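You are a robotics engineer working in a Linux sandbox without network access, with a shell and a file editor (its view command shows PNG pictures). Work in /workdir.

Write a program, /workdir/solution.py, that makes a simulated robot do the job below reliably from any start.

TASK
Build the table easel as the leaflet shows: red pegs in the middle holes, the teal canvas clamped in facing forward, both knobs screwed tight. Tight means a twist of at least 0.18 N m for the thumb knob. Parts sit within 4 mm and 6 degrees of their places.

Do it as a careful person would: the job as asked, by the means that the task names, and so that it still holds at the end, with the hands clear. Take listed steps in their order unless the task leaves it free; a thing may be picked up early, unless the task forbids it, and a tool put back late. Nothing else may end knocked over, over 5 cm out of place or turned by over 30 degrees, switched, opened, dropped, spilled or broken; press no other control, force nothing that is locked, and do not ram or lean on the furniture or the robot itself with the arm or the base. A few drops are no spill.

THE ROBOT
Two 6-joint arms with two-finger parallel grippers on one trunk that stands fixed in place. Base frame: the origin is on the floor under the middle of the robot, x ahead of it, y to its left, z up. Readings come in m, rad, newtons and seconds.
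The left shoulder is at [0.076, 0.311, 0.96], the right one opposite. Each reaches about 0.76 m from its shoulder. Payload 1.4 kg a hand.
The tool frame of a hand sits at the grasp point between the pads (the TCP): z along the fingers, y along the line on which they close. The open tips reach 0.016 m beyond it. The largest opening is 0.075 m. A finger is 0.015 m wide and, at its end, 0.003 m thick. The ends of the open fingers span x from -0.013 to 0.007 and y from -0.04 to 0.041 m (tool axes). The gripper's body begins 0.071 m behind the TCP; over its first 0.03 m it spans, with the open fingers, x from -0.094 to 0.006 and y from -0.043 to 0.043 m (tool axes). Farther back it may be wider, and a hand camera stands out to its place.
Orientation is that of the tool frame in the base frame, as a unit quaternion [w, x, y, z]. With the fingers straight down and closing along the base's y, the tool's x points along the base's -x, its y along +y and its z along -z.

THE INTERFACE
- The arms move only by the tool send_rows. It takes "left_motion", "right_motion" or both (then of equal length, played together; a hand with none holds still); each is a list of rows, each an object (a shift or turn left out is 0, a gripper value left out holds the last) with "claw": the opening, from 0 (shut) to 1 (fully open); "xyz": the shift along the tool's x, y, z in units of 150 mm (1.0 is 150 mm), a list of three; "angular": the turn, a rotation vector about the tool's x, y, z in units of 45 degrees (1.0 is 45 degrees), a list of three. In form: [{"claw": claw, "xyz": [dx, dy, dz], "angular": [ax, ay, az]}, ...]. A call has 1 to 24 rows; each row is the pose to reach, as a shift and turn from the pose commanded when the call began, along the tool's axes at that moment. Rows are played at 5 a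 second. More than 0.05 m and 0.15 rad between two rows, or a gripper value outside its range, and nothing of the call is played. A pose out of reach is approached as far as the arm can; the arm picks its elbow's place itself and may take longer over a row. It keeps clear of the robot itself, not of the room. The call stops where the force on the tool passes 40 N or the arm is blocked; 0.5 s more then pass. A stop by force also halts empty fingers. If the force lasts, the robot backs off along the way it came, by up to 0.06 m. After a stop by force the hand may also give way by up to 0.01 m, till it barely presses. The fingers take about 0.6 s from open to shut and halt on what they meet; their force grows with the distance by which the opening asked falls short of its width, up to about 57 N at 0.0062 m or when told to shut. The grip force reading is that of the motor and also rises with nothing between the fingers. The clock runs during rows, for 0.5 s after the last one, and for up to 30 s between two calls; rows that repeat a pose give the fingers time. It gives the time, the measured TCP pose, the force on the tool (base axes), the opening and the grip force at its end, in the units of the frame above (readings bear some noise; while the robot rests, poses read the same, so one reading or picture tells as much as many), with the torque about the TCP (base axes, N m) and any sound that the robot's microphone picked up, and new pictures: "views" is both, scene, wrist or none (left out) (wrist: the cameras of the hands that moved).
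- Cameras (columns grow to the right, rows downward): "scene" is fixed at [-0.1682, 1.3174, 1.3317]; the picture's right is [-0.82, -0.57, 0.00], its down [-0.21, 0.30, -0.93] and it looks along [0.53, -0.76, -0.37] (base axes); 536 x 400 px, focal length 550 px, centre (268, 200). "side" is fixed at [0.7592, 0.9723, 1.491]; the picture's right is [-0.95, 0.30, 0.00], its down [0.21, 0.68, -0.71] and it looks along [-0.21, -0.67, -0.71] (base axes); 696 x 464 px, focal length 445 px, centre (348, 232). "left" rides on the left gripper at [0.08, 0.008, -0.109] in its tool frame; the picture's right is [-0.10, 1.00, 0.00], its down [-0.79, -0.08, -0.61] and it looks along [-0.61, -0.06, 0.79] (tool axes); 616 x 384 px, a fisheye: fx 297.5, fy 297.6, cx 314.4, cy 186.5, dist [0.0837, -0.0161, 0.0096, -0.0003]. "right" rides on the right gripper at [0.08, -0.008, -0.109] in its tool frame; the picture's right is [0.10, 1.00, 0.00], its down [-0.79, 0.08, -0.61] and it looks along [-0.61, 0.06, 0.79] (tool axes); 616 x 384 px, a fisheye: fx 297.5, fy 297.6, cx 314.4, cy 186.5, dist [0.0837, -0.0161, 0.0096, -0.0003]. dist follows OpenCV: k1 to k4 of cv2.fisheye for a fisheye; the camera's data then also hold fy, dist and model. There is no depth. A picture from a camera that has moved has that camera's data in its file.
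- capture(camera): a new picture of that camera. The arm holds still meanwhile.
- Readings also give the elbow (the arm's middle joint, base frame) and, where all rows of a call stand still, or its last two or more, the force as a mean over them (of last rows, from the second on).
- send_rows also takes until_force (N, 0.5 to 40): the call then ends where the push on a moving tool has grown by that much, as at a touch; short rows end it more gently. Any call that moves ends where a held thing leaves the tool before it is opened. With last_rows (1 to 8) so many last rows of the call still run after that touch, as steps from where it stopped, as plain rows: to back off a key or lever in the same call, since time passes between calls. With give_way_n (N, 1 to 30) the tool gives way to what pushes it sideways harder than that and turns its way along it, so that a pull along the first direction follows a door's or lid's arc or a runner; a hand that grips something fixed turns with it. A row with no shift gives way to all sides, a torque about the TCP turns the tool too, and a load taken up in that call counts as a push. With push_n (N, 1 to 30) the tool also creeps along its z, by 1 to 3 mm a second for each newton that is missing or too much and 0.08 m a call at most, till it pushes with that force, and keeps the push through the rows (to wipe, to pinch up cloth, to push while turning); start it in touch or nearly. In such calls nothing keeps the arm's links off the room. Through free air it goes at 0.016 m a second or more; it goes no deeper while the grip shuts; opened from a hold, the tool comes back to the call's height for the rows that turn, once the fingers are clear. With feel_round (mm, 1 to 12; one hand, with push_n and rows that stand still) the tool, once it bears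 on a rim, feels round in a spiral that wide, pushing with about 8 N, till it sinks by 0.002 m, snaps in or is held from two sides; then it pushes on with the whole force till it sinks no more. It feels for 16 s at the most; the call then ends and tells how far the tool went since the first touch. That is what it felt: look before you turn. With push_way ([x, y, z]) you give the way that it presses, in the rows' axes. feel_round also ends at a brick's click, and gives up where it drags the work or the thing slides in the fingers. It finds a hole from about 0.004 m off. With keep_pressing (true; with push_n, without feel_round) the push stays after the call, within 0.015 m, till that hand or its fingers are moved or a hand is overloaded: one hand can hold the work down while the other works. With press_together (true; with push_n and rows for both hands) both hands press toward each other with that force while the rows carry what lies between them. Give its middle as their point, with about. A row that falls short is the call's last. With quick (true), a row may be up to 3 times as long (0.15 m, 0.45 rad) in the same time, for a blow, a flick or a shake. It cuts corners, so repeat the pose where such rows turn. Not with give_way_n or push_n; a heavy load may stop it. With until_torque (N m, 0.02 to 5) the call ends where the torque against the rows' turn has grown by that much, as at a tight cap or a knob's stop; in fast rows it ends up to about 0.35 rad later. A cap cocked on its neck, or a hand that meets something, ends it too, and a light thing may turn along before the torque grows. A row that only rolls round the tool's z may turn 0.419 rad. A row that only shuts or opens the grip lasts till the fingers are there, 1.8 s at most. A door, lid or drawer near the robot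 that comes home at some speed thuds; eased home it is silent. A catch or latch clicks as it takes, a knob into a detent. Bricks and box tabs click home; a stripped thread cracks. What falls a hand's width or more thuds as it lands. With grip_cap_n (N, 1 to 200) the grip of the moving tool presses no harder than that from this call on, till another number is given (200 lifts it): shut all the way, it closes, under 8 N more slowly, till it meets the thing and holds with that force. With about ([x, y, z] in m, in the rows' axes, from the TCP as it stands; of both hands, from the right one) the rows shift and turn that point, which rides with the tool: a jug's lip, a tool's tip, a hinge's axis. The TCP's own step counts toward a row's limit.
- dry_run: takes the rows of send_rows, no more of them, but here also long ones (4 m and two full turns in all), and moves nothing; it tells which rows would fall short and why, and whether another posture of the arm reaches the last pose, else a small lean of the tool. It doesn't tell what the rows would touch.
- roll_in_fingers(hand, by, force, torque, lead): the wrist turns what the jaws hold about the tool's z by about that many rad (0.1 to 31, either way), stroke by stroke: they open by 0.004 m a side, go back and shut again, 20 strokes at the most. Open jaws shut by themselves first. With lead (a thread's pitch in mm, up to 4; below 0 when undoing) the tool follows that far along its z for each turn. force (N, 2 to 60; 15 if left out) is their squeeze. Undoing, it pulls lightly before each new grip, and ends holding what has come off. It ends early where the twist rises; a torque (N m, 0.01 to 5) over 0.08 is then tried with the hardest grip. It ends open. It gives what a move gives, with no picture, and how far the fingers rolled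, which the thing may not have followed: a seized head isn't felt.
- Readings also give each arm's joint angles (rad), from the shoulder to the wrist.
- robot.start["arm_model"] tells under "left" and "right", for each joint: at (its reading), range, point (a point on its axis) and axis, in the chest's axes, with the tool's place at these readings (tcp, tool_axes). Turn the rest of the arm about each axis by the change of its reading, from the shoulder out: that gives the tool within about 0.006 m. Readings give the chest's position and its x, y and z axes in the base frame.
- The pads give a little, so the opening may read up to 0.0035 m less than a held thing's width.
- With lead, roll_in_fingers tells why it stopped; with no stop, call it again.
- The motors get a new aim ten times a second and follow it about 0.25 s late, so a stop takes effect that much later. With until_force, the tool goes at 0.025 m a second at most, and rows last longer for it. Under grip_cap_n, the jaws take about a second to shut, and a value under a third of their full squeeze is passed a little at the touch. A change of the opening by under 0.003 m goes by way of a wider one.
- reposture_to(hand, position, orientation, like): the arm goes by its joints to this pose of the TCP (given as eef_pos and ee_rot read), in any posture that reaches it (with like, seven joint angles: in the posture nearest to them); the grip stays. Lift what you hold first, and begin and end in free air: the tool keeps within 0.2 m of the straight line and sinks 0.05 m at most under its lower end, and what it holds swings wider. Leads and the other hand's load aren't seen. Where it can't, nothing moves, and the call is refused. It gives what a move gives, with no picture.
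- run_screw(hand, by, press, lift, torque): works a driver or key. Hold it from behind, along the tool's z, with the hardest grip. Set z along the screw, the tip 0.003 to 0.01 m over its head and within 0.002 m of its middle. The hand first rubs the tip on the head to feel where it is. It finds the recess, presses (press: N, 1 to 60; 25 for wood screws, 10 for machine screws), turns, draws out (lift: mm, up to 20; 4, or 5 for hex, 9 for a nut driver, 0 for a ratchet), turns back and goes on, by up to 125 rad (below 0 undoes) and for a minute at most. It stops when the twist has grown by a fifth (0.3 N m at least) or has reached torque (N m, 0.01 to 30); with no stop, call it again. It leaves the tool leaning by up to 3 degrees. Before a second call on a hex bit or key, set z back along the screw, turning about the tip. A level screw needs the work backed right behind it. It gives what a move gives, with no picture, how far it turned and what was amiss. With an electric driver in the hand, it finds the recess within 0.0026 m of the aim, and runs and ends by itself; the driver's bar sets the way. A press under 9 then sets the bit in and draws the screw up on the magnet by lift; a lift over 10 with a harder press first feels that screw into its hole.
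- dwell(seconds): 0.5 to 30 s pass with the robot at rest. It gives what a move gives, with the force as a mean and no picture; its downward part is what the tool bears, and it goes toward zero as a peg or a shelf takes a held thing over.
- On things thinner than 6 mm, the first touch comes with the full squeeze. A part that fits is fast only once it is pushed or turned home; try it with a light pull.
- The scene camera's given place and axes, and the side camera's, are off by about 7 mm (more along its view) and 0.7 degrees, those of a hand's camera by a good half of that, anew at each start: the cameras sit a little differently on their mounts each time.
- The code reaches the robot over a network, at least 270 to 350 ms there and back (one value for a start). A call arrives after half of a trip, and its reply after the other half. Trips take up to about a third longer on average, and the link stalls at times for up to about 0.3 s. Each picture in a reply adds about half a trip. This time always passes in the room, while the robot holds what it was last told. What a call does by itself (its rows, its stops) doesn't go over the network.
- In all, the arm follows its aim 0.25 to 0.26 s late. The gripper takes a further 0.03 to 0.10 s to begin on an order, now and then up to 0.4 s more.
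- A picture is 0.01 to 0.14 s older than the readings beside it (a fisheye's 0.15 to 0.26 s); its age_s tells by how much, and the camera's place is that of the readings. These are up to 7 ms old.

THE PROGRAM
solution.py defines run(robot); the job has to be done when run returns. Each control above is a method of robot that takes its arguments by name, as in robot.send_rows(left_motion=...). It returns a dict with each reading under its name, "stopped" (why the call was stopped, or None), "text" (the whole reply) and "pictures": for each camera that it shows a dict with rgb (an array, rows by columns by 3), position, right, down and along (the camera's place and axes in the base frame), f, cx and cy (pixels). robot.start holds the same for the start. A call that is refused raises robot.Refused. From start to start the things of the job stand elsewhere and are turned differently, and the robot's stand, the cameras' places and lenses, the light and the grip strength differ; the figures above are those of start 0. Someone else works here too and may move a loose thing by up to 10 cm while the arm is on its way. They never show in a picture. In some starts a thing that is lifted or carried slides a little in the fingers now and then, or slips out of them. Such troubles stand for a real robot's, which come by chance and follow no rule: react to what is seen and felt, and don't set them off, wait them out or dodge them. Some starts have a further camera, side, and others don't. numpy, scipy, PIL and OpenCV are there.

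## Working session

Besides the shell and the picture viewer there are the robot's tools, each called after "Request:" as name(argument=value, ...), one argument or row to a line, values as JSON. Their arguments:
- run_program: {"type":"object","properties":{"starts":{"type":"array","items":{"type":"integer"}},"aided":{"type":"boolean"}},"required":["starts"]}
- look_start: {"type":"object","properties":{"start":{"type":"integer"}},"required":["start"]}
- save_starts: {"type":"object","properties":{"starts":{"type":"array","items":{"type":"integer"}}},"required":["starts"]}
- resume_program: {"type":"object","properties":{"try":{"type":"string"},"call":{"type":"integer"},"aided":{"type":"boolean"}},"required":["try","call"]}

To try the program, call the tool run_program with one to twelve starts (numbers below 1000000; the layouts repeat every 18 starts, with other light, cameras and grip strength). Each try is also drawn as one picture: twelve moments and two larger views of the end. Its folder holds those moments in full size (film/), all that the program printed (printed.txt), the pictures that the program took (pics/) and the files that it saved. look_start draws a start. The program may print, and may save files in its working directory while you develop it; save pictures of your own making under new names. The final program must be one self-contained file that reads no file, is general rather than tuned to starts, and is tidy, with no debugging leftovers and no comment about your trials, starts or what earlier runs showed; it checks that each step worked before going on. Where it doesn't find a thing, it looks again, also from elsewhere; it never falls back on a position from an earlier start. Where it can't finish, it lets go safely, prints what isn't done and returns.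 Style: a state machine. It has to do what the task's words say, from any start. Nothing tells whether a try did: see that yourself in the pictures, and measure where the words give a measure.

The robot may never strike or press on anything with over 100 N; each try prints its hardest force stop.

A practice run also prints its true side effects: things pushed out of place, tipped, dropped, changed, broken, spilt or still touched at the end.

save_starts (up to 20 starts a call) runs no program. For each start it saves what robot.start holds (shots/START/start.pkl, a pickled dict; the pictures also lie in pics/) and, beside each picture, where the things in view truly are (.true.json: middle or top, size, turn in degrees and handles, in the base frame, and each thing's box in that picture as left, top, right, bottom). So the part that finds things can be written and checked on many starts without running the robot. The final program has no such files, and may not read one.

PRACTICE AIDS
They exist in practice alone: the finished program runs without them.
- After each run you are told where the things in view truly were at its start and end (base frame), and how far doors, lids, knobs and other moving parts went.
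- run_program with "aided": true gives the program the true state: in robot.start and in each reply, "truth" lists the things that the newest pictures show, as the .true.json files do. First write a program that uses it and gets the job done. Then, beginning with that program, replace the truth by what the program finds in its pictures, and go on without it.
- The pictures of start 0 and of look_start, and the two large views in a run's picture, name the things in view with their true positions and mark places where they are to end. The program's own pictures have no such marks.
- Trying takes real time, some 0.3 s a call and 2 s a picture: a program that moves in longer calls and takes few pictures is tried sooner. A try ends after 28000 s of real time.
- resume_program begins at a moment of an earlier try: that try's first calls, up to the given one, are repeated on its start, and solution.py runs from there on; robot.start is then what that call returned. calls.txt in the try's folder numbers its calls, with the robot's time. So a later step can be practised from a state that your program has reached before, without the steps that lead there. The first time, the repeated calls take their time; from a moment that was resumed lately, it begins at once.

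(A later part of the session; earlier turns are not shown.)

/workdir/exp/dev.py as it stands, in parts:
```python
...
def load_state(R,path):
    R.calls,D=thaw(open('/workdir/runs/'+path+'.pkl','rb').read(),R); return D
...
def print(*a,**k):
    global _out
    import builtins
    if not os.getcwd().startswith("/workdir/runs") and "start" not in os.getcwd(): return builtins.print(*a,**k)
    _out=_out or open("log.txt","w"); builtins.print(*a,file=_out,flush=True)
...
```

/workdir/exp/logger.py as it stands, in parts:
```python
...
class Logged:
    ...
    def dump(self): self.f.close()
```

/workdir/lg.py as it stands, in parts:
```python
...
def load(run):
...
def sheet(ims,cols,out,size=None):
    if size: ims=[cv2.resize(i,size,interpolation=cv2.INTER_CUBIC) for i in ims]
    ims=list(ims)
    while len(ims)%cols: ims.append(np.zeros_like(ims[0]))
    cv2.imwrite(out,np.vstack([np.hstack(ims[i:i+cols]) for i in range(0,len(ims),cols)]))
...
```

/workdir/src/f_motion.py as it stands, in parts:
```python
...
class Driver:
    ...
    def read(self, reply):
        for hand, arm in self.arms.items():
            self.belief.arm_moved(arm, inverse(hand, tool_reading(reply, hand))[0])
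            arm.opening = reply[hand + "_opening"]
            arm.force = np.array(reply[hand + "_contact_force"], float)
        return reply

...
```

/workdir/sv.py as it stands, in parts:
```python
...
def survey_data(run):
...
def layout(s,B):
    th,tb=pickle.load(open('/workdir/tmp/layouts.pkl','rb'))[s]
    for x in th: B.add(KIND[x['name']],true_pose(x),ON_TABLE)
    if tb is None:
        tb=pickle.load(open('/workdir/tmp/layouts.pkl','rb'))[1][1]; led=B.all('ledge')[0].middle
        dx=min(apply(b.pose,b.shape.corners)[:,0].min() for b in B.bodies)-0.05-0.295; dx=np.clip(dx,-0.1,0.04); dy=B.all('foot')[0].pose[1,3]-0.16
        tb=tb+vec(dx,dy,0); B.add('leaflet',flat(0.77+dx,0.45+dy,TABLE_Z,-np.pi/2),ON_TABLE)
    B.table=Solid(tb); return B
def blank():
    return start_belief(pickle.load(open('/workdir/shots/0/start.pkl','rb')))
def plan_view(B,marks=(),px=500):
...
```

```bash
cd /workdir && cat src/k_fitting.py src/l_screwing.py exp/base.py exp/e13.py exp/e14.py exp/logger.py exp/dev.py
```

```text
from j_hands import *

# ---------------------------------------------------------------- fitting a part into its place

GAP = 0.006
THREADED = ("ledge", "clamp", "rail")
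# Where to try next, beside the aim, when a part comes down on a rim.
PECKS = [vec(0, 0, 0)] * 2 + [r * vec(np.cos(a), np.sin(a), 0) for r, first in ((0.002, 0), (0.0035, 30))
                              for a in rad(first + vec(0, 180, 60, 240, 120, 300))]


class Fitting:
    """A held part on its way into its place. Its depth is how far it still has to go."""

    def __init__(self, hands, body, place):
        self.hands, self.belief, self.body, self.place = hands, hands.belief, body, place
        self.arm, self.foot, self.watcher = body.parent, hands.belief.all("foot")[0], None
        holds = hands.planner.fittings(body, place, self.foot.pose @ place.local, hands.as_held(body), [self.arm])
        if not holds:
            raise Trouble(f"the {body.kind} cannot go into its place as it is held")
        self.spin, self.beside, self.entered = holds[0].spin, np.zeros(3), False
        self.uprights = sorted((b for b in self.belief.all("upright") if b.parent is self.foot),
                               key=lambda b: abs(b.local[0, 3] - place.local[0, 3]))

    def part_at(self, depth):
        """The part's pose at this depth, following the uprights as they truly stand."""
        T = self.foot.pose @ off(self.place.local, depth)
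        if self.body.kind in THREADED + ("peg", "knob"):
            errors = []
            for upright in self.uprights[:1 + (self.body.kind in THREADED)]:
                ideal = self.foot.pose @ BAR @ shift(np.sign(upright.local[0, 3]) * POST_X, 0, -MORTISE_DEPTH)
                level = min(apply(inv(ideal), T[:3, 3])[2], STUD_END) * EZ
                errors.append(apply(upright.pose, level) - apply(ideal, level))
            T = moved(T, np.mean(errors, axis=0))
        return T @ self.spin

    def tool_at(self, depth):
        return moved(self.part_at(depth), self.axes() @ self.beside) @ inv(self.body.local)

    def axes(self):
        return (self.foot.pose @ self.place.local)[:3, :3]

    def depth(self):
        return (inv(self.part_at(0)) @ self.body.pose)[2, 3]

    def tips(self):
        """The points of the part that meet the easel first."""
        if self.body.kind in THREADED:
            return [apply(inv(self.place.local @ self.spin) @ BAR, (s * POST_X, 0, 0)) * vec(1, 1, 0) for s in BOTH]
        return [vec(0, 0, -0.02 * (self.body.kind == "peg"))]

    def misses(self):
        """How far those points are beside their way, along the place's axes."""
        tips = self.tips()
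        return (apply(self.body.pose, tips) - apply(self.part_at(self.depth()), tips)) @ self.axes() * vec(1, 1, 0)

    def yield_to_place(self):
        """Once the part is in, the easel guides it better than the pictures do."""
        if self.entered:
            self.beside = np.clip(self.misses().mean(0), -0.004, 0.004)

    def look(self):
        return [self.hands.look(arm)[self.body] for arm in (self.arm, self.watcher) if arm]

    def approach(self):
        self.hands.go(self.arm, self.tool_at(self.place.entry + HOVER), speed=0.12)
        self.belief.loosen(self.body, IN_HAND / 2, self.arm.tool())
        self.hands.look(self.arm)
        self.get_watched()

    def get_watched(self):
        entry, other = self.place.entry, self.hands.other(self.arm)
        mate = self.uprights[0] if self.body.kind != "upright" else self.foot
        if self.hands.watch(other, apply(self.part_at(entry), self.tips()), [self.body, mate],
                            [self.tool_at(d) for d in (0, entry / 2, entry)]):
            self.watcher = other
            self.hands.look(other)

    def line_up(self):
        for _ in range(3):
            self.hands.hover(self.arm, self.tool_at(self.place.entry + GAP))
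            self.look()
            print("lined", delta(self.part_at(self.place.entry), self.body.pose), "bias", self.arm.bias * 1e3)
            miss = np.linalg.norm(self.misses() - self.beside, axis=1).max()
            if miss < 0.0018 and abs(self.depth() - self.place.entry - GAP) < 0.003:
                return

    def advance(self, goal, force=0.0, stride=0.005, patience=3):
        """Work the part in to this depth in short pushes, so that the soft wrist cannot cant it;
        shake harder while it sticks. Tells whether it got there."""
        stalls, least = 0, stride
        while stalls < patience:
            before = self.depth()
            aim = max(before - stride, goal - 0.002)
            push = -force * self.part_at(0)[:3, 2], apply(self.body.local, np.mean(self.tips(), axis=0))
            self.hands.glide(self.arm, self.tool_at(aim), 0.003, 1.4 + 0.5 * stalls, push)
            print(" adv %.1f" % (aim * 1e3), delta(self.part_at(0), self.body.pose))
            if self.depth() < goal + 0.0005:
                return True
            stalls = stalls + 1 if before - self.depth() < 0.0012 else 0
            stride = min(stride * 1.6, 0.02) if self.depth() < aim + 0.002 else least
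        return False

    def recheck(self):
        self.belief.loosen(self.foot, BUMPED)
        self.belief.loosen(self.body, IN_HAND * 0.7, self.arm.tool())
        self.look()
        self.yield_to_place()
        print("seen", delta(self.part_at(0), self.body.pose), tr(self.hands.robot.last, self.body.kind))

    def enter(self, bite):
        entry = self.place.entry
        for count, beside in enumerate(PECKS):
            self.beside = beside.copy()
            if count % 4 == 1:
                self.get_watched()
            self.line_up()
            self.hands.glide(self.arm, self.tool_at(entry - 0.003), 0.002)
            print(" in", count, delta(self.part_at(0), self.body.pose))
            self.advance(entry - bite, 0.0, 0.004, 2)
            if self.depth() < entry - bite + 0.002:
                self.recheck()
            if self.depth() < entry - bite + 0.002:
                self.entered = True
                self.yield_to_place()
                say("  entered", self.body.kind, count, self.beside[:2] * 1e3)
                return
            self.hands.glide(self.arm, self.tool_at(entry + GAP), 0.003)
            self.belief.loosen(self.foot, BUMPED)
            self.belief.loosen(self.body, IN_HAND * 0.7, self.arm.tool())
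        raise Trouble(f"the {self.body.kind} does not enter")

    def release(self):
        hands, body, arm = self.hands, self.body, self.arm
        depth = max(self.depth(), 0.0)
        hands.relax(arm)
        hands.jaws_to(arm, opening_for(arm.opening, 0.007))
        self.belief.put(body, self.foot, self.part_at(depth / 2), np.zeros(6))
        self.belief.loosen(body, (0.001, 0.001, 0.0015 + depth / 2, 0.015, 0.015, 0.01), body.pose)
        self.belief.loosen(self.foot, BUMPED)
        arm.bias = np.zeros(6)
        self.look()
        print("released", delta(self.part_at(0), body.pose), tr(hands.robot.last, body.kind), tr(hands.robot.last, "foot"))
from k_fitting import *

# ---------------------------------------------------------------- screwing a knob on

ROLLS = rad(np.arange(0, 720, 6))
KNOB_OPENING = 0.042
TWIST = 0.25


class Stroke:
    """A turn of the hand about a knob's axis, clockwise from the first angle to the last."""

    def __init__(self, arm, tool, first, last):
        self.arm, self.tool, self.first, self.last = arm, tool, first, last
        sweep = norm(apply(tool, WRIST_IN_TOOL)[:2])
        self.worth = min(last - first, 3.2) - 6 * sweep

    def poses(self, axis, first, last):
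        angles = np.linspace(first, last, 3 + int(abs(last - first) / 0.15))
        return np.array([axis @ turn(EZ, -a) @ self.tool for a in angles])


def longest_stroke(room, axes, tool):
    """The longest turn that the arm can make with this tool pose on a knob at each of these poses."""
    spins, good = np.array([turn(EZ, -a) for a in ROLLS[:len(ROLLS) // 2]]), True
    for axis in axes:
        Q, spare = room.arm.solve(axis @ spins @ tool)
        good = good & (spare > 0.08)
        if good.any():
            good[good] = room.gaps(Q[good]) > 0.002
    runs, count = ndimage.label(np.tile(good, 2))
    run = ROLLS[runs == 1 + np.argmax(np.bincount(runs)[1:])] if count else np.zeros(1)
    return Stroke(room.arm, tool, run[0], run[-1])
def calibrate(R):
    D=Hands(R); B=D.belief; D.planner=Planner(B); L,Rr=D.arms['left'],D.arms['right']
    th={(x['name'],tuple(x['centre'])):x for x in R.start['truth']}
    V=[View(h,R.start['pictures'][h],a.mount,a.table_colour) for h,a in D.arms.items()]
    for v in V: B.seat_camera(v)
    for a in (Rr,L):
        D.park(D.other(a))
        for q in SURVEY[a.hand]:
            D.travel(a,rad(q)); V.append(D.picture(a)); th.update({(x['name'],tuple(x['centre'])):x for x in R.last['truth']})
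    for x in th.values(): B.add(KIND[x['name']],true_pose(x),[0.001,0.001,2e-4,1e-3,1e-3,0.01] if 'leaf' not in x['name'] else [0.005,0.005,2e-3,0.02,1e-3,0.02])
    print(len(th),'things')
    qs={h:a.q for h,a in D.arms.items()}
    order=sorted(B.bodies,key=lambda b:-b.shape.radius if b.kind!='foot' else -1)
    for v in V:
        o=D.other(D.arms[v.hand]); o.q=parked(o); print(show(B.observe(v,order)))
    B.table=table_outline(B,V)
    for h,a in D.arms.items(): B.arm_moved(a,qs[h])
    D.steps=leaflet_steps(); V.clear()
    return D
def all_picks(D,b):
    K=D.planner.picks(b,b.pose)
    return K+(D.planner.skewed_picks(b,(8,16,24)) if b.kind=='canvas' else [])
def arrange(D,pl):
    B=D.belief; foot=B.all('foot')[0]; places=sum(D.steps,[]); todo=[pl]+[p for p in places if p.body is None and p is not pl]; reaches=[]; t=_time.process_time()
    for p in todo:
        tools=fitting_tools(p,places[:places.index(p)]); tools={a:tools for a in D.arms.values()}
        if p.kind=='canvas':
            K={(h.arm,h.grasp) for h in all_picks(D,B.all('canvas')[0])}; tools={a:[x for x in tools[a] if (a,x[0]) in K] for a in tools}
        reaches.append(Reach(tools))
    t1=_time.process_time(); st=Stands(B,foot); way=st.best(reaches,[]); print('arrange',len(way),way[-1]*vec(1e3,1e3,57.3),np.array([r.at(*way[-1:].T)[0] for r in reaches])*10,[b.kind for b in st.in_the_way(way)],'t %.1f %.1f'%(t1-t,_time.process_time()-t1))
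    path=[flat(x,y,TABLE_Z,yaw) for x,y,yaw in way]
    while len(path)>1:
        h,n=sliding_hold(D.planner,foot,path); print(' hold',h.arm.hand,GRASPS['foot'].index(h.grasp),n); D.slide(foot,h,path[:n]); path=path[n-1:]
def seat_of(D,pl): return D.belief.all('foot')[0].pose@pl.local
def fetch(D,b,pl):
    P=D.planner
    for _ in range(3):
        F=P.fittings(b,pl,seat_of(D,pl)); K=all_picks(D,b); pr=P.pairs(K,F); print('fetch',b.kind,len(F),len(K),pr and (pr[0][0],pr[0][1].arm.hand,GRASPS[b.kind].index(pr[0][1].grasp)))
        if pr and pr[0][0]>0.8: break
        s=P.stopover(b,K,F)
        if pr and (not s or s[0]<pr[0][0]+0.2): break
        print(' stop',s[0],s[2][:3,3]*1e3); D.pick(b,s[1][1]); D.set_down(b,s[2])
    D.pick(b,pr[0][1])
def retrack(D,arm):
    "dev only: take the truth"
    r=D.robot.capture(camera=arm.hand); B=D.belief
    for k in set(KIND[x['name']] for x in r['truth'])-{'leaflet'}:
        xs=[x for x in r['truth'] if KIND[x['name']]==k]; bs=[b for b in B.all(k) if b.parent is None]
        for x in xs:
            if bs and min(norm(np.array(x['centre'])-b.middle) for b in B.all(k))>0.004 and x['foot_top_z'][0]<0.75:
                b=min(bs,key=lambda b:norm(np.array(x['centre'])-b.middle)+(min(norm(np.array(y['centre'])-b.middle) for y in xs)<0.004)); print('truth',k,x['centre'],x['yaw'],x['tilt'],'moved',(np.array(x['centre'])-b.middle)*1e3); B.put(b,None,true_pose(x),ON_TABLE)
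BITE={'upright':0.008,'peg':0.008,'ledge':0.02,'clamp':0.02,'rail':0.006,'cup':0.006,'canvas':0.003,'knob':0.002}
def install(D,pl,name,go=True):
    B=D.belief; P=D.planner; free=[b for b in B.all(pl.kind) if not b.built_in]
    F=P.fittings(free[0],pl,seat_of(D,pl)); print('==',name,D.robot.calls)
    if not F or F[0].worth<0.35 or pl.kind=='canvas' and not P.pairs(all_picks(D,free[0]),F):
        arrange(D,pl); save_state(D.robot,D,'pre_'+name); F=P.fittings(free[0],pl,seat_of(D,pl))
    b=max(free,key=lambda b:(P.pairs(all_picks(D,b),F)+[(0,)])[0][0])
    for _ in range(3):
        try:
            D.F=None; fetch(D,b,pl); D.F=Fitting(D,b,pl); go and D.F.approach(); break
        except Trouble as e:
            say('TROUBLE',e); arm=b.parent or D.last_arm
            if b.parent and arm.opening>0.004 or 'no clear' in str(e): raise
            B.put(b,None,laid_flat(b,b.pose),ON_TABLE); D.jaws_to(arm,0.05); retrack(D,arm)
    save_state(D.robot,D,'at_'+name)
def finish(D,name):
    F=D.F; pl=F.place; F.enter(BITE[pl.kind])
    if pl.entry>0.04: F.advance(pl.entry-0.04,0.0); F.recheck()
    F.advance(-0.001,1.0 if pl.kind in('upright','peg') else 0.0); F.recheck(); F.release(); F.body.built_in=True; pl.body=F.body; D.withdraw(F.arm); save_state(D.robot,D,name)
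def sequence(R,D,first,last):
    places=sum(D.steps,[])
    for k in range(first,last):
        pl=places[k]; name=pl.kind+str(k); install(D,pl,name); finish(D,name)
def tq(D,arm):
    r=D.robot.last; return 'twist %.3f lag %s force %s'%(-np.array(r[arm.hand+'_wrist_torque'])@D.F.axes()[:,2],(inverse(arm.hand,arm.command)[0]-arm.q)*1e3,arm.force)
def state(D,F):
    F.belief.loosen(F.foot,BUMPED*2); F.look(); r=D.robot.last
    print('  depth %.1f'%(F.depth()*1e3),F.misses()[0]*1e3,[x for x in tr(r,'knob') if x[0][2]>0.9],tr(r,'foot'),tr(r,'rail'))
def knob(D,pl,name,own):
    install(D,pl,name,False); F=D.F; arm=F.arm; B=D.belief; b=F.body
    axis=lambda d: F.part_at(d)@inv(F.spin)
    room=lambda: D.room(arm,without=[b],opening=KNOB_OPENING)
    def bare():
        r=room(); r.load=None; return r
    S=longest_stroke(bare(),[axis(pl.entry+HOVER),axis(0.004)],inv(b.local)); print('opening',arm.opening); say('span',np.degrees([S.first,S.last]))
    F.spin=turn(EZ,-S.first); F.approach()
    F.line_up(); D.glide(arm,F.tool_at(pl.entry-0.003),0.002); print(' in',delta(F.part_at(0),b.pose))
    F.advance(0.002,0.5,0.003,2); F.recheck(); state(D,F)
    def release():
        d=F.depth(); D.relax(arm); D.jaws_to(arm,KNOB_OPENING)
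        if b.parent is arm: B.put(b,F.foot,F.part_at(d),np.zeros(6)); B.loosen(b,(0.001,0.001,0.002,0.02,0.02,0),b.pose)
        B.loosen(b,(0,0,0.001,0,0,0),b.pose); state(D,F)
    stops=0
    for k in range(18):
        K=axis(F.depth()-0.0015)
        if k>0 and not own and abs(S.tool[2,2])>0.99:
            r=D.robot.roll_in_fingers(hand=arm.hand,by=6.28,torque=0.25,lead=1.5); print(r['text']); D.read(r); D.resume(arm,r); stops+=0.6*(F.depth()<0.001)
        else:
            try: D.follow(arm,arm.solve(S.poses(K,S.first,S.last))[0],0.12,until_torque=TWIST); print('stroke',k,np.degrees(S.last-S.first),np.degrees(np.arccos(-S.tool[2,2])),tq(D,arm))
            except Trouble as e: say('STOP',k,str(e)[:150]); print(D.robot.texts[-2]); stops+=1
        release()
        if stops>=2: break
        K=axis(F.depth()); opts=[longest_stroke(bare(),[K],g.T) for g in GRASPS['knob']]; old=S
        S=max(opts,key=lambda s:s.worth)
        if not own and opts[0].last-opts[0].first>1.2: S=opts[0]; S.first=(S.first+S.last)/2
        T=K@turn(EZ,-S.first)@S.tool
        if np.allclose(old.tool,S.tool,atol=0.01):
            now=-yaw_of(inv(K)@arm.tool()@inv(S.tool)); now+=2*np.pi*round(((S.first+S.last)/2-now)/2/np.pi); D.follow(arm,arm.solve(S.poses(K,now,S.first))[0],0.2)
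        else:
            D.line(arm,moved(arm.tool(),0.035*K[:3,2])); D.go(arm,moved(T,0.035*K[:3,2])); D.look(arm); D.line(arm,moved(axis(F.depth())@turn(EZ,-S.first)@S.tool,0.012*K[:3,2]))
        D.look(arm); D.glide(arm,axis(F.depth())@turn(EZ,-S.first)@S.tool); D.jaws_to(arm,0.0); print('  opening',arm.opening)
    b.built_in=True; pl.body=b; D.withdraw(arm)
def main(R):
    D=calibrate(R); S=D.steps; D.steps=[S[0],S[5],S[6]]; places=sum(D.steps,[]); save_state(R,D,'cal')
    sequence(R,D,0,3)
    knob(D,places[3],'knob3',True)
    knob(D,places[4],'knob4',False)
def survey(R):
    D=Hands(R); B=D.belief; D.planner=Planner(B); L,Rr=D.arms['left'],D.arms['right']
    th={(x['name'],tuple(x['centre'])):x for x in R.start['truth']}
    V=[View(D.arms,h,R.start['pictures'][h]) for h in HANDS]
    for v in V: B.seat_camera(v)
    for a in (Rr,L):
        D.park(D.other(a))
        for q in SURVEY[a.hand]:
            D.travel(a,rad(q)); V.append(D.picture(a))
    qs={h:a.q for h,a in D.arms.items()}
    say('missing',take_stock(B,V))
    for h,a in D.arms.items(): B.arm_moved(a,qs[h])
    return D
TOP={'knob':vec(0,0,0.02),'cup':vec(0,0,0.028),'rail':vec(0,0,0.012),'clamp':vec(0,-0.005,0.017),'canvas block':vec(0.06,-0.02,0.026),'peg block':vec(0,0,0.026)}
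def main(R):
    D=survey(R); B=D.belief; P=D.planner; save_state(R,D,'cal'); rnd=np.random.default_rng(int(R.start['left_eef_pos'][0]*1e4))
    for b in sorted([b for b in B.bodies if b.kind in TOP and b.kind!='peg block'],key=lambda b:-list(TOP).index(b.kind)):
        rest=[o for o in B.bodies if o is not b and not (o.kind=='canvas' and b.kind=='canvas block')]
        for a in rad(vec(180,155,205,130,230,105,255,80,280)):
            way=0.035*vec(np.cos(a),np.sin(a),0); path=np.array([moved(b.pose,s*way) for s in (0.3,0.6,1)])
            if min(shape_gap(b.shape,path,o.shape,o.pose,0.03).min() for o in rest)<0.006 or B.table.depth(apply(path[-1],b.shape.corners)).max()>-0.02: continue
            back=rnd.choice([0,0.004]) if b.kind=='knob' else 0
            pt=apply(b.pose,TOP[b.kind])-back*unit(way)
            if b.kind=='cup': pt=pt-0.004*EZ
            opts=[o for o in P.presses(b,pt,way) if o[2][2,2]>-0.72 and abs(o[2][2,1])>0.5 and o[0]>0.1]
            if not opts: continue
            w,arm,T=opts[0]; f=float(rnd.choice([2.0,3.5,5.0])); k=b.kind
            before=None
            try:
                n=R.calls; D.drag(b,arm,T,way,f)
            except Trouble as e: say('TROUBLE',e); D.line(arm,moved(arm.tool(),0.04*EZ))
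            B.loosen(b,(0.015,0.015,0,0,0,0.2)); old=b.middle; D.look(arm)
            near=min(tr(R.last,k),key=lambda x:norm(np.array(x[0])-b.middle),default=None)
            st=min([x for x in tr(R.start,k)]+[([9,9,9],0,0)],key=lambda x:norm(np.array(x[0])-old))
            say(k,'r %.0f f %.1f back %d tilt %.0f'%(norm((pt-arm_base(arm.hand))[:2])*1e3,f,back*1e3,np.degrees(np.arccos(-T[2,2]))),'way',(way[:2]*1e3).round().tolist(),'seen',((b.middle-old)[:2]*1e3).round().tolist(),'tilt',near and near[2],'call',n)
            if k=='canvas block':
                for c in B.all('canvas'): B.put(c,None,b.pose@IN_GROOVE,ON_TABLE)
            break
import pickle, time as _time
class Logged:
    def __init__(self, robot):
        self._r=robot; self.calls=0; self.start=robot.start; self.Refused=robot.Refused; self.f=open('log.pkl','wb'); self.put(('start',{},self._slim(robot.start))); self.texts=[]
    def put(self,x): pickle.dump(x,self.f); self.f.flush()
    def _slim(self, r):
        if not isinstance(r,dict): return r
        d=dict(r)
        d['pictures']={k:{**{a:b for a,b in v.items() if a!='rgb'},'png':cv2.imencode('.png',np.ascontiguousarray(v['rgb'][:,:,::-1]))[1].tobytes()} for k,v in (r.get('pictures') or {}).items()}
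        return d
    def __getattr__(self, name):
        f=getattr(self._r,name)
        def g(**kw):
            self.calls+=1
            try: r=f(**kw)
            except self.Refused as e:
                self.put((name,kw,'REFUSED '+str(e))); print('REFUSED',name,e); raise
            self.put((name,kw,self._slim(r))); self.last=r; self.texts=self.texts[-3:]+[r.get('text')]
            return r
        return g
    def note(self, what, data): self.put(('note',{'what':what},data))
    def dump(self): self.f.close()
import pickle, time as _time, os, traceback
KIND={'easel foot':'foot','easel upright':'upright','stop peg':'peg','palette cup':'cup','easel ledge':'ledge','teal canvas':'canvas','canvas clamp':'clamp','head rail':'rail','thumb knob':'knob','peg block':'peg block','canvas block':'canvas block','easel leaflet':'leaflet'}
def true_pose(x):
    c=x['centre'];y=rad(x['yaw']);k=KIND[x['name']]
    if k=='upright': return flat(c[0],c[1],0.747,y)@turn(EX,-np.pi/2)@shift(0,0,-0.1335)@turn(EZ,np.pi)
    if k=='peg': return flat(*c,y)@turn(EX,rad(x['tilt']))@shift(0,0,0.002)
    return flat(c[0],c[1],x['foot_top_z'][0],y)
def down(h,p,tilt,roll=0.0,yaw=0.0):
    d=np.array(p)-arm_base(h); a=np.arctan2(d[1],d[0])+rad(yaw)
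    return pose(rotation(EZ*a)@rotation(-EY*rad(tilt))@TOOL_DOWN@rotation(EZ*rad(roll)),p)
def run(robot):
    R=Logged(robot)
    np.set_printoptions(precision=1,suppress=True,linewidth=200,formatter={'float':lambda x:'%6.1f'%x})
    try: main(R)
    except Exception as e: print(traceback.format_exc()); say("FAILED",repr(e))
    finally: R.dump()
#STATE
import io
class _P(pickle.Pickler):
    def persistent_id(self,o):
        if isinstance(o,Shape): return ('shape',[k for k,v in SHAPES.items() if v is o][0])
        if isinstance(o,View): return ('none',0)
        if type(o).__name__=='Logged': return ('robot',0)
        if isinstance(o,type) and o.__name__ in globals() and globals()[o.__name__] is o: return ('class',o.__name__)
class _U(pickle.Unpickler):
    robot=None
    def persistent_load(self,p): return {'shape':lambda:SHAPES[p[1]],'robot':lambda:self.robot,'class':lambda:globals()[p[1]],'none':lambda:None}[p[0]]()
def freeze(o): f=io.BytesIO(); _P(f).dump(o); return f.getvalue()
def thaw(b,R=None): u=_U(io.BytesIO(b)); u.robot=R; return u.load()
def save_state(R,D,name):
    open('ck_%s.pkl'%name,'wb').write(freeze((R.calls,D))); print('CK',name,'call',R.calls)
def load_state(R,path):
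    R.calls,D=thaw(open('/workdir/runs/'+path+'.pkl','rb').read(),R); return D
def show(F): return ' '.join('%s %.2f/%d'%(b.kind[:3],f.quality,f.lines) for b,f in F.items() if f.lines>4)
def delta(A,B_):
    E=inv(A)@B_; return np.r_[E[:3,3]*1e3,np.degrees(rotvec(E))]
def tr(r,name): return [(x['centre'],x['yaw'],x['tilt']) for x in r.get('truth',[]) if KIND[x['name']]==name]
_out=None
def print(*a,**k):
    global _out
    import builtins
    if not os.getcwd().startswith("/workdir/runs") and "start" not in os.getcwd(): return builtins.print(*a,**k)
    _out=_out or open("log.txt","w"); builtins.print(*a,file=_out,flush=True)
def say(*a):
    import builtins; builtins.print(*a); print(*a)
def _seen(self,arm,view,fits):
    self.last_arm=arm
    print('  look',arm.hand[0],self.robot.calls,show(fits)); self.robot.note('state',(self.robot.calls,freeze(self.belief)))
Hands.seen=_seen
```

```bash
cd /workdir; cat mock.py sv.py mk_layouts.py dev.py build.py ed.py
```

```text
# a kinematic stand-in for the robot: catches crashes of the code, shows planning failures
exec(open("/workdir/dev.py").read())
import time as _time
class Mock:
    class Refused(Exception): pass
    def __init__(s,start):
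        s.start=start; s.calls=0; s.T={h:tool_reading(start,h) for h in HANDS}; s.open={h:0.0749 for h in HANDS}; s.t=0; s.last={}; s.texts=['','']; s.width=lambda h:0.02
    def reply(s):
        r={'stopped':None,'text':'','time_s':s.t,'truth':[]}
        for h in HANDS:
            q=Rotation.from_matrix(s.T[h][:3,:3]).as_quat(); r.update({h+'_eef_pos':s.T[h][:3,3],h+'_ee_rot':[q[3],*q[:3]],h+'_opening':s.open[h],h+'_contact_force':[0,0,0],h+'_wrist_torque':[0,0,0]})
        s.last=r; s.calls+=1; return r
    def send_rows(s,**kw):
        h=[k for k in kw if 'motion' in k][0][:-7]; rows=kw[h+'_motion']; last=np.eye(4); assert 0<len(rows)<=24
        for row in rows:
            T=pose(rotation(np.array(row['angular'])*np.pi/4),np.array(row['xyz'])*0.15); d,a=apart(last,T); assert d<0.05 and a<0.15,(d,a); last=T
        s.T[h]=s.T[h]@last; s.t+=0.2*len(rows)+0.9
        if 'claw' in row: s.open[h]=row['claw']*0.0749 if row['claw']>0 else s.width(h)
        return s.reply()
    def reposture_to(s,hand,position,orientation): return s.reply()
    def roll_in_fingers(s,**k): return s.reply()
    def capture(s,camera): s.t+=0.4; return s.reply()
    def note(s,*a): pass
DROOP=np.zeros(6); WEIGHT={}
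_route=Room.route
def route(s,a,b,r):
    t=_time.process_time(); w=_route(s,a,b,r); t=_time.process_time()-t
    if t>1.0 or w is None: print('   route',w and len(w),'%.1f s'%t,s.gaps([a,b])*1e3)
    return w
Room.route=route
exec(open("/workdir/dev.py").read())
def survey_data(run):
    L=load(run); st=L[0][2]; B=start_belief(st); th={(x['name'],tuple(x['centre'])):x for x in st.get('truth',[])}
    V=[view_of(B,h,st['pictures'][h]) for h in HANDS]
    for name,kw,r in L[1:]:
        if name=='capture':
            h=kw['camera']; V.append(view_of(B,h,r['pictures'][h])); th.update({(x['name'],tuple(x['centre'])):x for x in r.get('truth',[])})
            if len(V)==14: break
        elif name=='send_rows':
            for h in HANDS: B.arms[h].q=inverse(h,meas(r,h))[0]
    return B,V,list(th.values()),st
RUNS=['018_start%d'%s for s in (19,20,21,22,23,25,26,28,30,31,32,33)]
def compare(B,th):
    F=[true_pose(x) for x in th if KIND[x['name']]=='foot'][0]; A=F@inv(B.all('foot')[0].pose); out=[]
    for x in th:
        k=KIND[x['name']]; T=true_pose(x); m=apply(T,SHAPES[k].middle)
        if not B.all(k): out.append('%s MISSING'%k); continue
        b=min(B.all(k),key=lambda b:norm(apply(A,b.middle)-m)); E=inv(T)@A@b.pose
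        ang=np.degrees(np.arccos(np.clip(E[2,2],-1,1)) if k in ROUND else min(norm(rotvec(E@s)) for s in SPINS[k]))
        d=norm(apply(A,b.middle)-m)*1e3
        out.append('%s %.0f/%.0f%s'%(k[:3],d,ang,' <<<<' if d>10 or ang>10 else ''))
    return ' '.join(out)
import pickle
def layout(s,B):
    th,tb=pickle.load(open('/workdir/tmp/layouts.pkl','rb'))[s]
    for x in th: B.add(KIND[x['name']],true_pose(x),ON_TABLE)
    if tb is None:
        tb=pickle.load(open('/workdir/tmp/layouts.pkl','rb'))[1][1]; led=B.all('ledge')[0].middle
        dx=min(apply(b.pose,b.shape.corners)[:,0].min() for b in B.bodies)-0.05-0.295; dx=np.clip(dx,-0.1,0.04); dy=B.all('foot')[0].pose[1,3]-0.16
        tb=tb+vec(dx,dy,0); B.add('leaflet',flat(0.77+dx,0.45+dy,TABLE_Z,-np.pi/2),ON_TABLE)
    B.table=Solid(tb); return B
def blank():
    return start_belief(pickle.load(open('/workdir/shots/0/start.pkl','rb')))
def plan_view(B,marks=(),px=500):
    im=np.full((int(0.85*px),int(1.5*px),3),255,np.uint8); f=lambda P:np.round(np.c_[(0.95-P[:,1])*px,(0.98-P[:,0])*px]).astype(np.int32)
    cv2.fillConvexPoly(im,cv2.convexHull(f(B.table.corners)),(200,230,200))
    col={'peg':(0,0,255),'knob':(0,0,0),'cup':(150,150,150),'canvas':(150,150,0),'clamp':(60,60,140),'leaflet':(220,220,220),'peg block':(40,80,120),'canvas block':(40,80,120)}
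    for b in sorted(B.bodies,key=lambda b:b.middle[2]):
        for s in b.shape.solids: cv2.fillConvexPoly(im,cv2.convexHull(f(apply(b.pose,s.corners))),col.get(b.kind,(80,170,230)))
    for h in HANDS: cv2.circle(im,tuple(f(arm_base(h)[None])[0].tolist()),int(0.69*px),(255,0,0),1)
    for b,t in marks: p=tuple(f(b.middle[None])[0].tolist()); cv2.circle(im,p,16,(255,0,255),2); cv2.putText(im,t,(p[0]+16,p[1]),0,0.5,(255,0,255))
    return im
exec(open("sv.py").read())
import pickle
out={}
for run in RUNS:
    s=int(run[9:]); th=survey_data(run)[2]
    class R_: pass
    out[s%18]=(th,load_state(R_(),run+'/ck_cal').belief.table.corners)
for s in range(18):
    if s not in out: out[s]=(things(s),None)
pickle.dump(out,open('tmp/layouts.pkl','wb'))
for s in range(18):
    th,tb=out[s]; print(s,len(th),[(np.array(x['centre'])*1e3,x['yaw']) for x in th if 'leaf' in x['name'] or 'foot' in x['name']], None if tb is None else (tb.min(0)[:2]*1e3,tb.max(0)[:2]*1e3))
# offline helpers that work with the real modules
import sys; sys.path.insert(0,'/workdir/src')
from lg import *
import glob,os
import re
for _f in sorted(glob.glob('/workdir/src/*.py')): exec(compile(re.sub(r'^from [a-z]_\w+ import \*','',open(_f).read(),flags=re.M),_f,'exec'))
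from truth import things
import time
import time as _time
KIND={'easel foot':'foot','easel upright':'upright','stop peg':'peg','palette cup':'cup','easel ledge':'ledge','teal canvas':'canvas','canvas clamp':'clamp','head rail':'rail','thumb knob':'knob','peg block':'peg block','canvas block':'canvas block','easel leaflet':'leaflet'}
def true_pose(x):
    c=x['centre'];y=rad(x['yaw']);k=KIND[x['name']]
    if k=='upright': return flat(c[0],c[1],0.747,y)@turn(EX,-np.pi/2)@shift(0,0,-0.1335)
    if k=='peg': return flat(*c,y)@turn(EX,PEGSIGN*rad(x['tilt']))@shift(0,0,0.002)
    return flat(c[0],c[1],x['foot_top_z'][0],y)
PEGSIGN=-1
def pic(p): return {**p,'rgb':img(p)[:,:,::-1]} if 'png' in p else p
def overlay(B,view,s=2,bodies=None,box=None,gamma=0.75,fingers=False,none=False):
    im=cv2.resize((255*(view.image[:,:,::-1]/255).clip(0,1)**gamma).astype(np.uint8),None,fx=s,fy=s,interpolation=cv2.INTER_CUBIC)
    C=B.camera(view); eye=C[:3,3]
    items=[(b.shape,b.pose,B.scenery(view,b)) for b in (bodies or B.bodies)]
    if none: items=[]
    if fingers: items+=[(sh,T,[]) for sh,T in B.arms[view.hand].gripper()]
    for sh,T,oth in items:
        k,P,_,_=sh.edges_seen_from(apply(inv(T),eye)); P=P[~sh.hides(apply(inv(T),eye),sh.points[k],-0.0003)]; P=apply(T,P); P=P[~hidden(eye,P,oth,0)]
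        Pc=apply(inv(C),P); Pc=Pc[Pc[:,2]>0.01]
        for u in (view.project(Pc)+.5)*s-.5:
            if 0<=u[0]<im.shape[1]-1 and 0<=u[1]<im.shape[0]-1: cv2.circle(im,(int(round(u[0])),int(round(u[1]))),1 if s>2.5 else 0,(255,255,0),-1)
    if box: im=im[int(box[1]*s):int(box[3]*s),int(box[0]*s):int(box[2]*s)]
    return im
def start_belief(r):
    B=Belief({h:inv(meas(r,h))@camera_pose(r['pictures'][h]) for h in HANDS})
    for h in HANDS: B.arms[h].q=inverse(h,meas(r,h))[0]
    return B
def view_of(B,h,p):
    a=B.arms[h]; v=View(B.arms,h,pic(p)); a.table_colour=v.table_colour; return v
exec(open('/workdir/exp/dev.py').read())
import functools
@functools.lru_cache(3)
def looks(run):
    """(call index, hand, picture, belief after the look)"""
    out=[]; last=None
    for name,kw,r in load(run):
        if name=='capture': last=(kw['camera'],r['pictures'][kw['camera']])
        if name=='note' and kw['what']=='state' and last: out.append((r[0],*last,r[1])); last=None
    return out
def scene_at(item):
    n,h,p,st=item; B=thaw(st); return B,view_of(B,h,p)
def film(run,calls,s=1.25,cols=2,out='tmp/a.png',box=None,raw=False):
    ims=[]
    for it in looks(run):
        if it[0] in calls:
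            B,v=scene_at(it); bx=box[it[0]] if isinstance(box,dict) else box
            im=np.ascontiguousarray(overlay(B,v,s,box=bx,none=raw))
            cv2.putText(im,'%d %s'%(it[0],it[1]),(5,20),0,0.6,(0,255,255),2); ims.append(im)
    sheet(ims,cols,out)
def closeups(runs,kind,point,size=0.03,n=6,px=300,out='tmp/a.png',cols=6,cond=None,lines=True,gamma=0.75):
    """the nearest unhidden views of a point of a part, as virtual pinhole crops"""
    C_=[]
    for run in runs:
        for it in looks(run):
            B=thaw(it[3]); a=B.arms[it[1]]; v=a.lens; C=a.tool()@a.camera_in_tool()
            for b in B.all(kind):
                P=apply(b.pose,point); c=apply(inv(C),P)
                if c[2]<0.02 or not v.inside(v.project(c),25) or hidden(C[:3,3],P[None],[(o.shape,o.pose) for o in B.bodies if o is not b],0.003)[0]: continue
                d=unit(apply(inv(b.pose),C[:3,3])-point)
                if cond and not cond(b,d): continue
                C_.append((norm(c),d,run,it,B.bodies.index(b)))
    C_.sort(key=lambda x:x[0]); ch=[]
    for c in C_:
        if all(norm(c[1]-o[1])>0.2 for o in ch): ch.append(c)
    ims=[]
    for dist,d,run,it,k in ch[:n]:
        B,v=scene_at(it); b=B.bodies[k]; C=B.camera(v); eye=C[:3,3]; P=apply(b.pose,point)
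        F=frame(eye,P-eye,-b.pose[:3,2] if abs(d[2])<0.9 else b.pose[:3,1]); u=(np.arange(px)-px/2+.5)/px*size
        G=np.dstack([*np.meshgrid(u,u),np.full((px,px),dist)])
        im=sample(np.array(pic(it[2])['rgb'],np.float32),v.project(apply(inv(C)@F,G)),cv2.INTER_LANCZOS4); im=np.ascontiguousarray((255*(im[:,:,::-1]/255).clip(0,1)**gamma).astype(np.uint8))
        if lines:
            kk,Q,_,_=b.shape.edges_seen_from(apply(inv(b.pose),eye)); Q=Q[~b.shape.hides(apply(inv(b.pose),eye),b.shape.points[kk],-0.0003)]; Q=apply(inv(F)@b.pose,Q)
            for x,y in Q[:,:2]/Q[:,2:]*dist/size*px+px/2: cv2.circle(im,(int(x),int(y)),1,(255,255,0),-1)
        cv2.putText(im,'%s %d d%.0f'%(run[5:],it[0],dist*1e3),(3,12),0,0.4,(0,255,255)); ims.append(im)
    sheet(ims,cols,out)
import sys, re
def build(files, out='solution.py'):
    txt=''
    for f in files:
        s=open(f).read()
        s=re.sub(r'^from [a-z]_\w+ import \*\n','',s,flags=re.M)
        txt+=s.strip('\n')+'\n\n\n'
    open(out,'w').write(txt.rstrip('\n')+'\n')
    compile(txt,out,'exec')
    print('built',len(txt.splitlines()),'lines')
if __name__=='__main__': build(sys.argv[1:])
def sub(f,*pairs):
    f='/workdir/'+f; s=open(f).read()
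    for a,b in zip(pairs[::2],pairs[1::2]):
        assert a in s,(f,a); s=s.replace(a,b)
    open(f,'w').write(s)
```

View /workdir/start0/pics/000_side.png

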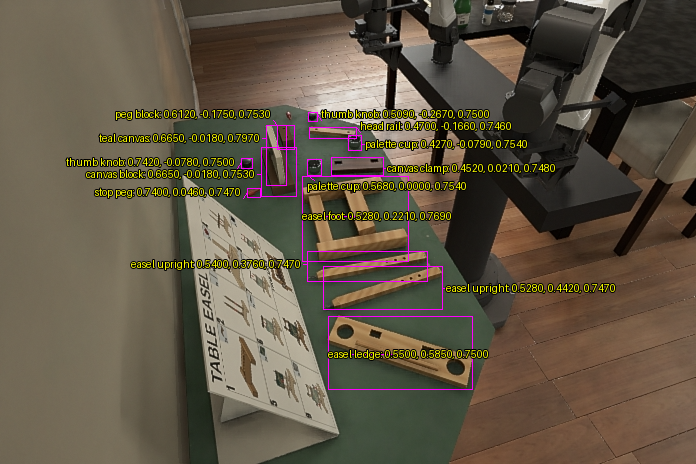

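```bash
cd /workdir && export OMP_NUM_THREADS=1 OPENBLAS_NUM_THREADS=1 && cat > mk2.py <<'EOF'
exec(open("sv.py").read())
import pickle
out=pickle.load(open('tmp/layouts.pkl','rb'))
for s in (0,6,9,11,16,17):
    run='019_start%d'%s
    th=survey_data(run)[2]
    class R_: pass
    out[s]=(th,load_state(R_(),run+'/ck_cal').belief.table.corners); print(s,len(th))
pickle.dump(out,open('tmp/layouts.pkl','wb'))
ims=[]
for s in (0,2,6,7,8,9,11,13,14,15,16,17):
    B=layout(s,blank()); im=plan_view(B,px=800)[100:600,250:1150].copy(); cv2.putText(im,'L%d'%s,(10,30),0,1,(0,0,0),2); ims.append(cv2.resize(im,None,fx=0.7,fy=0.7,interpolation=cv2.INTER_AREA))
sheet(ims,3,'tmp/a.png')
EOF
python3 mk2.py
```

```text
0 16
6 16
9 16
11 16
16 16
17 16
```

View /workdir/tmp/a.png

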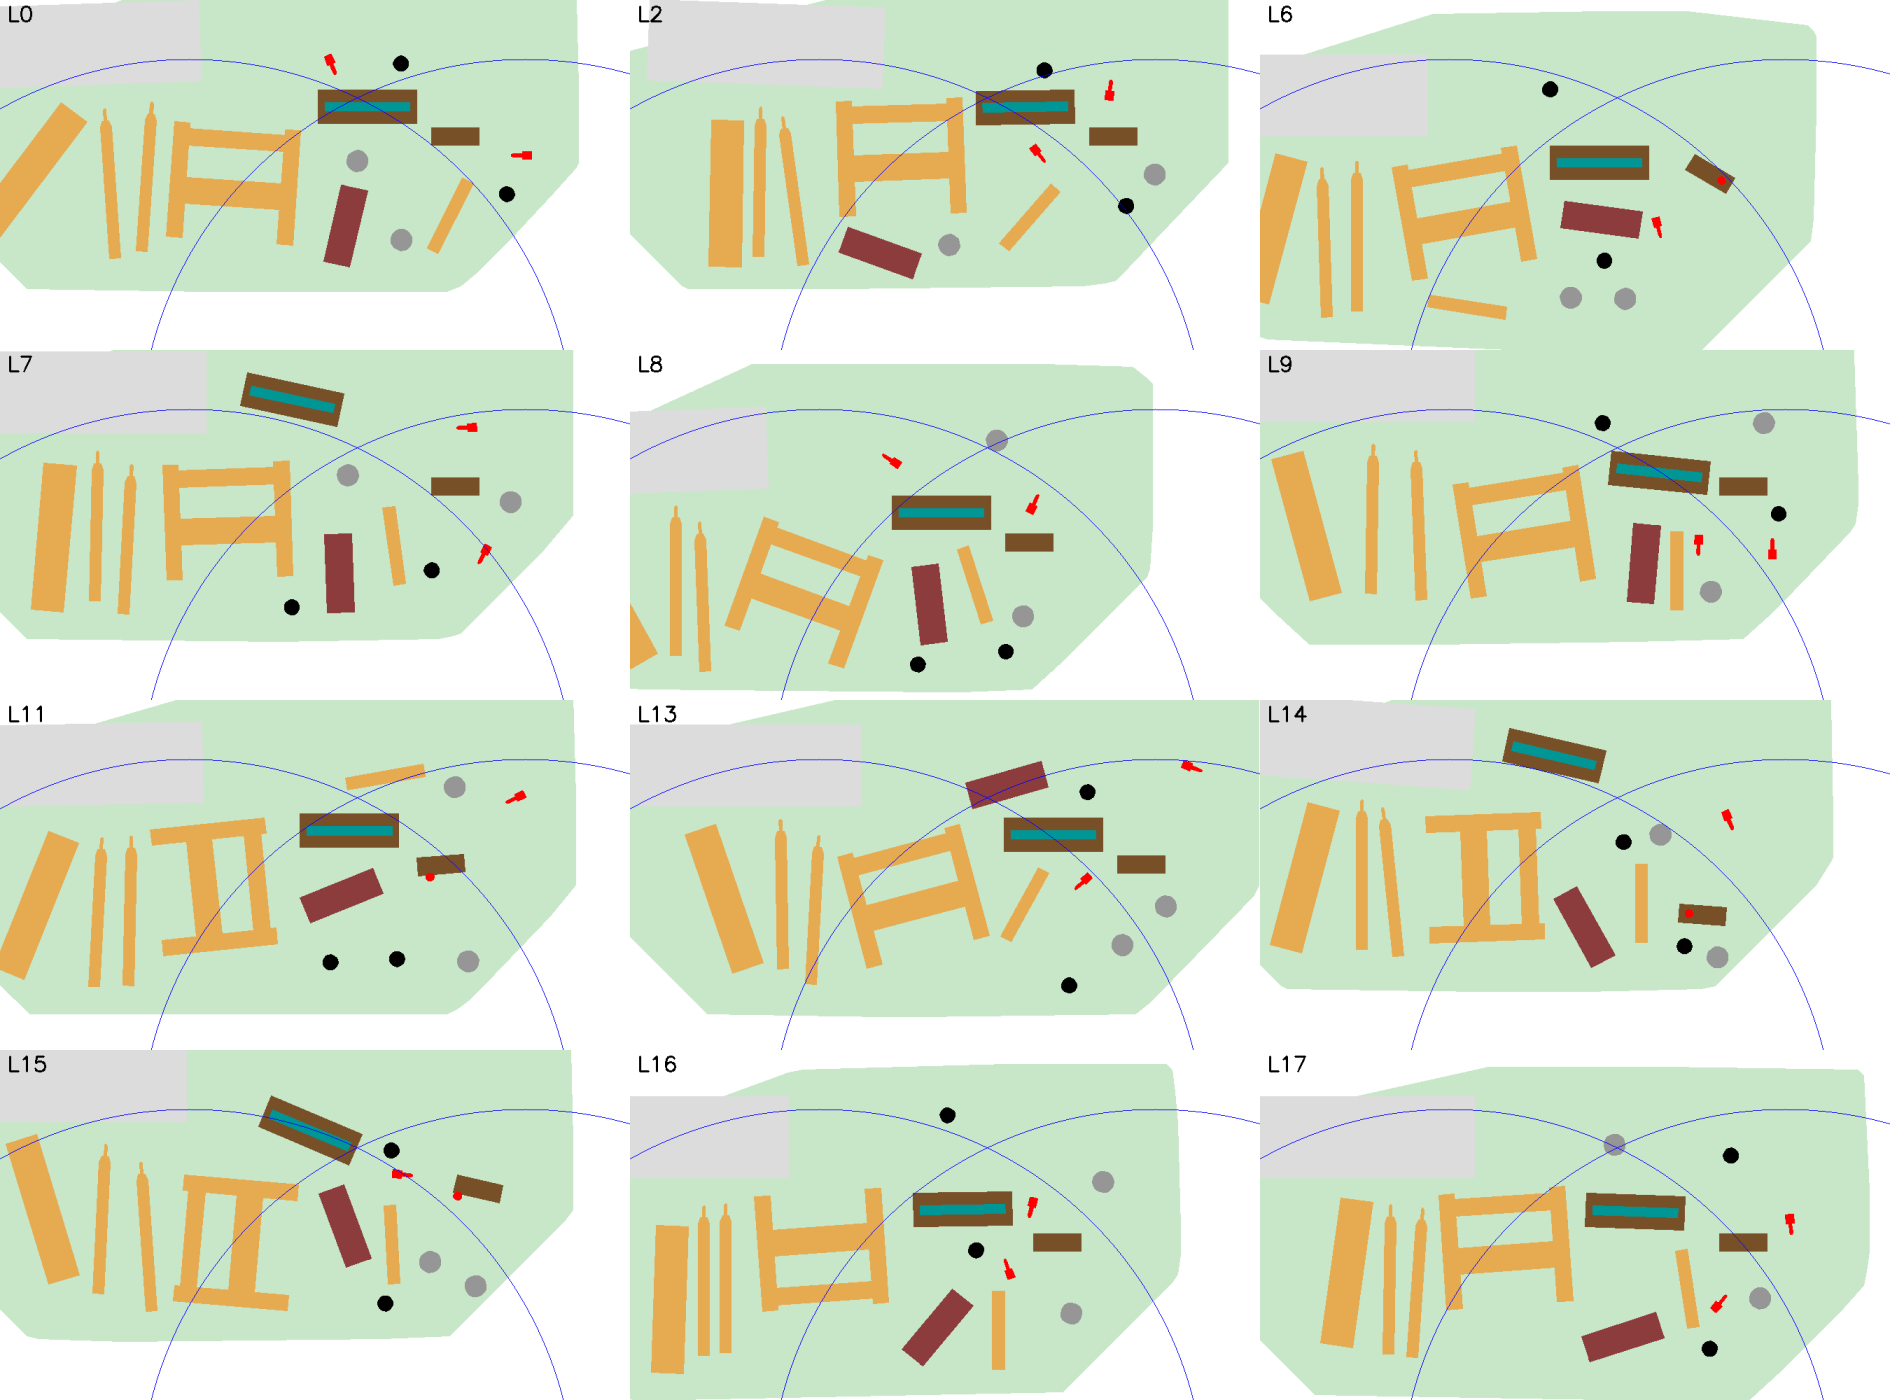

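```bash
cd /workdir
for r in runs/018_start*; do echo == $r; grep -B3 "grip miss" $r/log.txt | grep -E "look|grip miss" | cut -c1-150 | awk '{ if ($1=="look") l=l" | "$0; else {print substr($0,1,80); l=""} }' | head -0; grep -E "^span|STOP|TROUBLE|FAILED|entered" $r/log.txt | cut -c1-170; done; grep -A14 "^span" runs/018_start19/log.txt | cut -c1-220 | head -60
```

```text
== runs/018_start19
TROUBLE the left arm was stopped: stopped in row 24 (left hand): the arm was blocked; the commanded pose is now the measured one
FAILED Trouble('the left arm was stopped: stopped in row 24 (left hand): the arm was blocked; the commanded pose is now the measured one')
== runs/018_start20
  entered upright 0 [  -1.5   -0.2]
  entered upright 0 [  -0.2    0.4]
FAILED TypeError("'NoneType' object is not subscriptable")
== runs/018_start21
  entered upright 1 [  -0.7    0.3]
FAILED Trouble('the upright does not enter')
== runs/018_start22
  entered upright 0 [  -0.2   -0.9]
  entered upright 0 [  -0.1    0.2]
FAILED Trouble('the jaws shut to 0 mm on the foot')
== runs/018_start23
  entered upright 2 [   0.5    0.1]
  entered upright 0 [   0.3    0.3]
  entered rail 0 [  -0.3   -0.4]
span [ 282.0  390.0]
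FAILED KeyError(<<run_path>.Body object at 0x7f419ad76120>)
== runs/018_start25
  entered upright 1 [   0.4   -0.5]
  entered upright 3 [  -1.2   -0.9]
  entered rail 0 [  -0.6   -0.7]
span [ 276.0  390.0]
FAILED KeyError(<<run_path>.Body object at 0x7ff58a499a90>)
== runs/018_start26
  entered upright 5 [   0.3   -0.4]
  entered upright 0 [   0.1   -0.3]
  entered rail 0 [  -0.5    0.5]
span [ 150.0  264.0]
STOP 17 the left arm was stopped: stopped in row 11 (left hand): the torque grew by the amount asked; the commanded pose is now the measured one
span [ 162.0  270.0]
FAILED KeyError(<<run_path>.Body object at 0x7f61d37e2120>)
== runs/018_start28
  entered upright 3 [  -1.8   -0.7]
  entered upright 3 [   0.8   -0.8]
TROUBLE the right arm was stopped: stopped in row 2 (right hand): the force on the tool passed its limit at 40 N (the readings are from after the stop); the commanded pos
TROUBLE the rail is not where it was
  entered rail 0 [   0.8    1.2]
span [ 168.0  240.0]
FAILED KeyError(<<run_path>.Body object at 0x7f74e4f41a90>)
== runs/018_start30
TROUBLE the upright is not where it was
TROUBLE the jaws are empty: the upright has slipped out
TROUBLE the jaws are empty: the upright has slipped out
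FAILED AttributeError("'NoneType' object has no attribute 'place'")
== runs/018_start31
  entered upright 1 [   0.3   -0.1]
FAILED Trouble('the upright does not enter')
== runs/018_start32
FAILED TypeError("'NoneType' object is not subscriptable")
== runs/018_start33
FAILED TypeError("'NoneType' object is not subscriptable")
```

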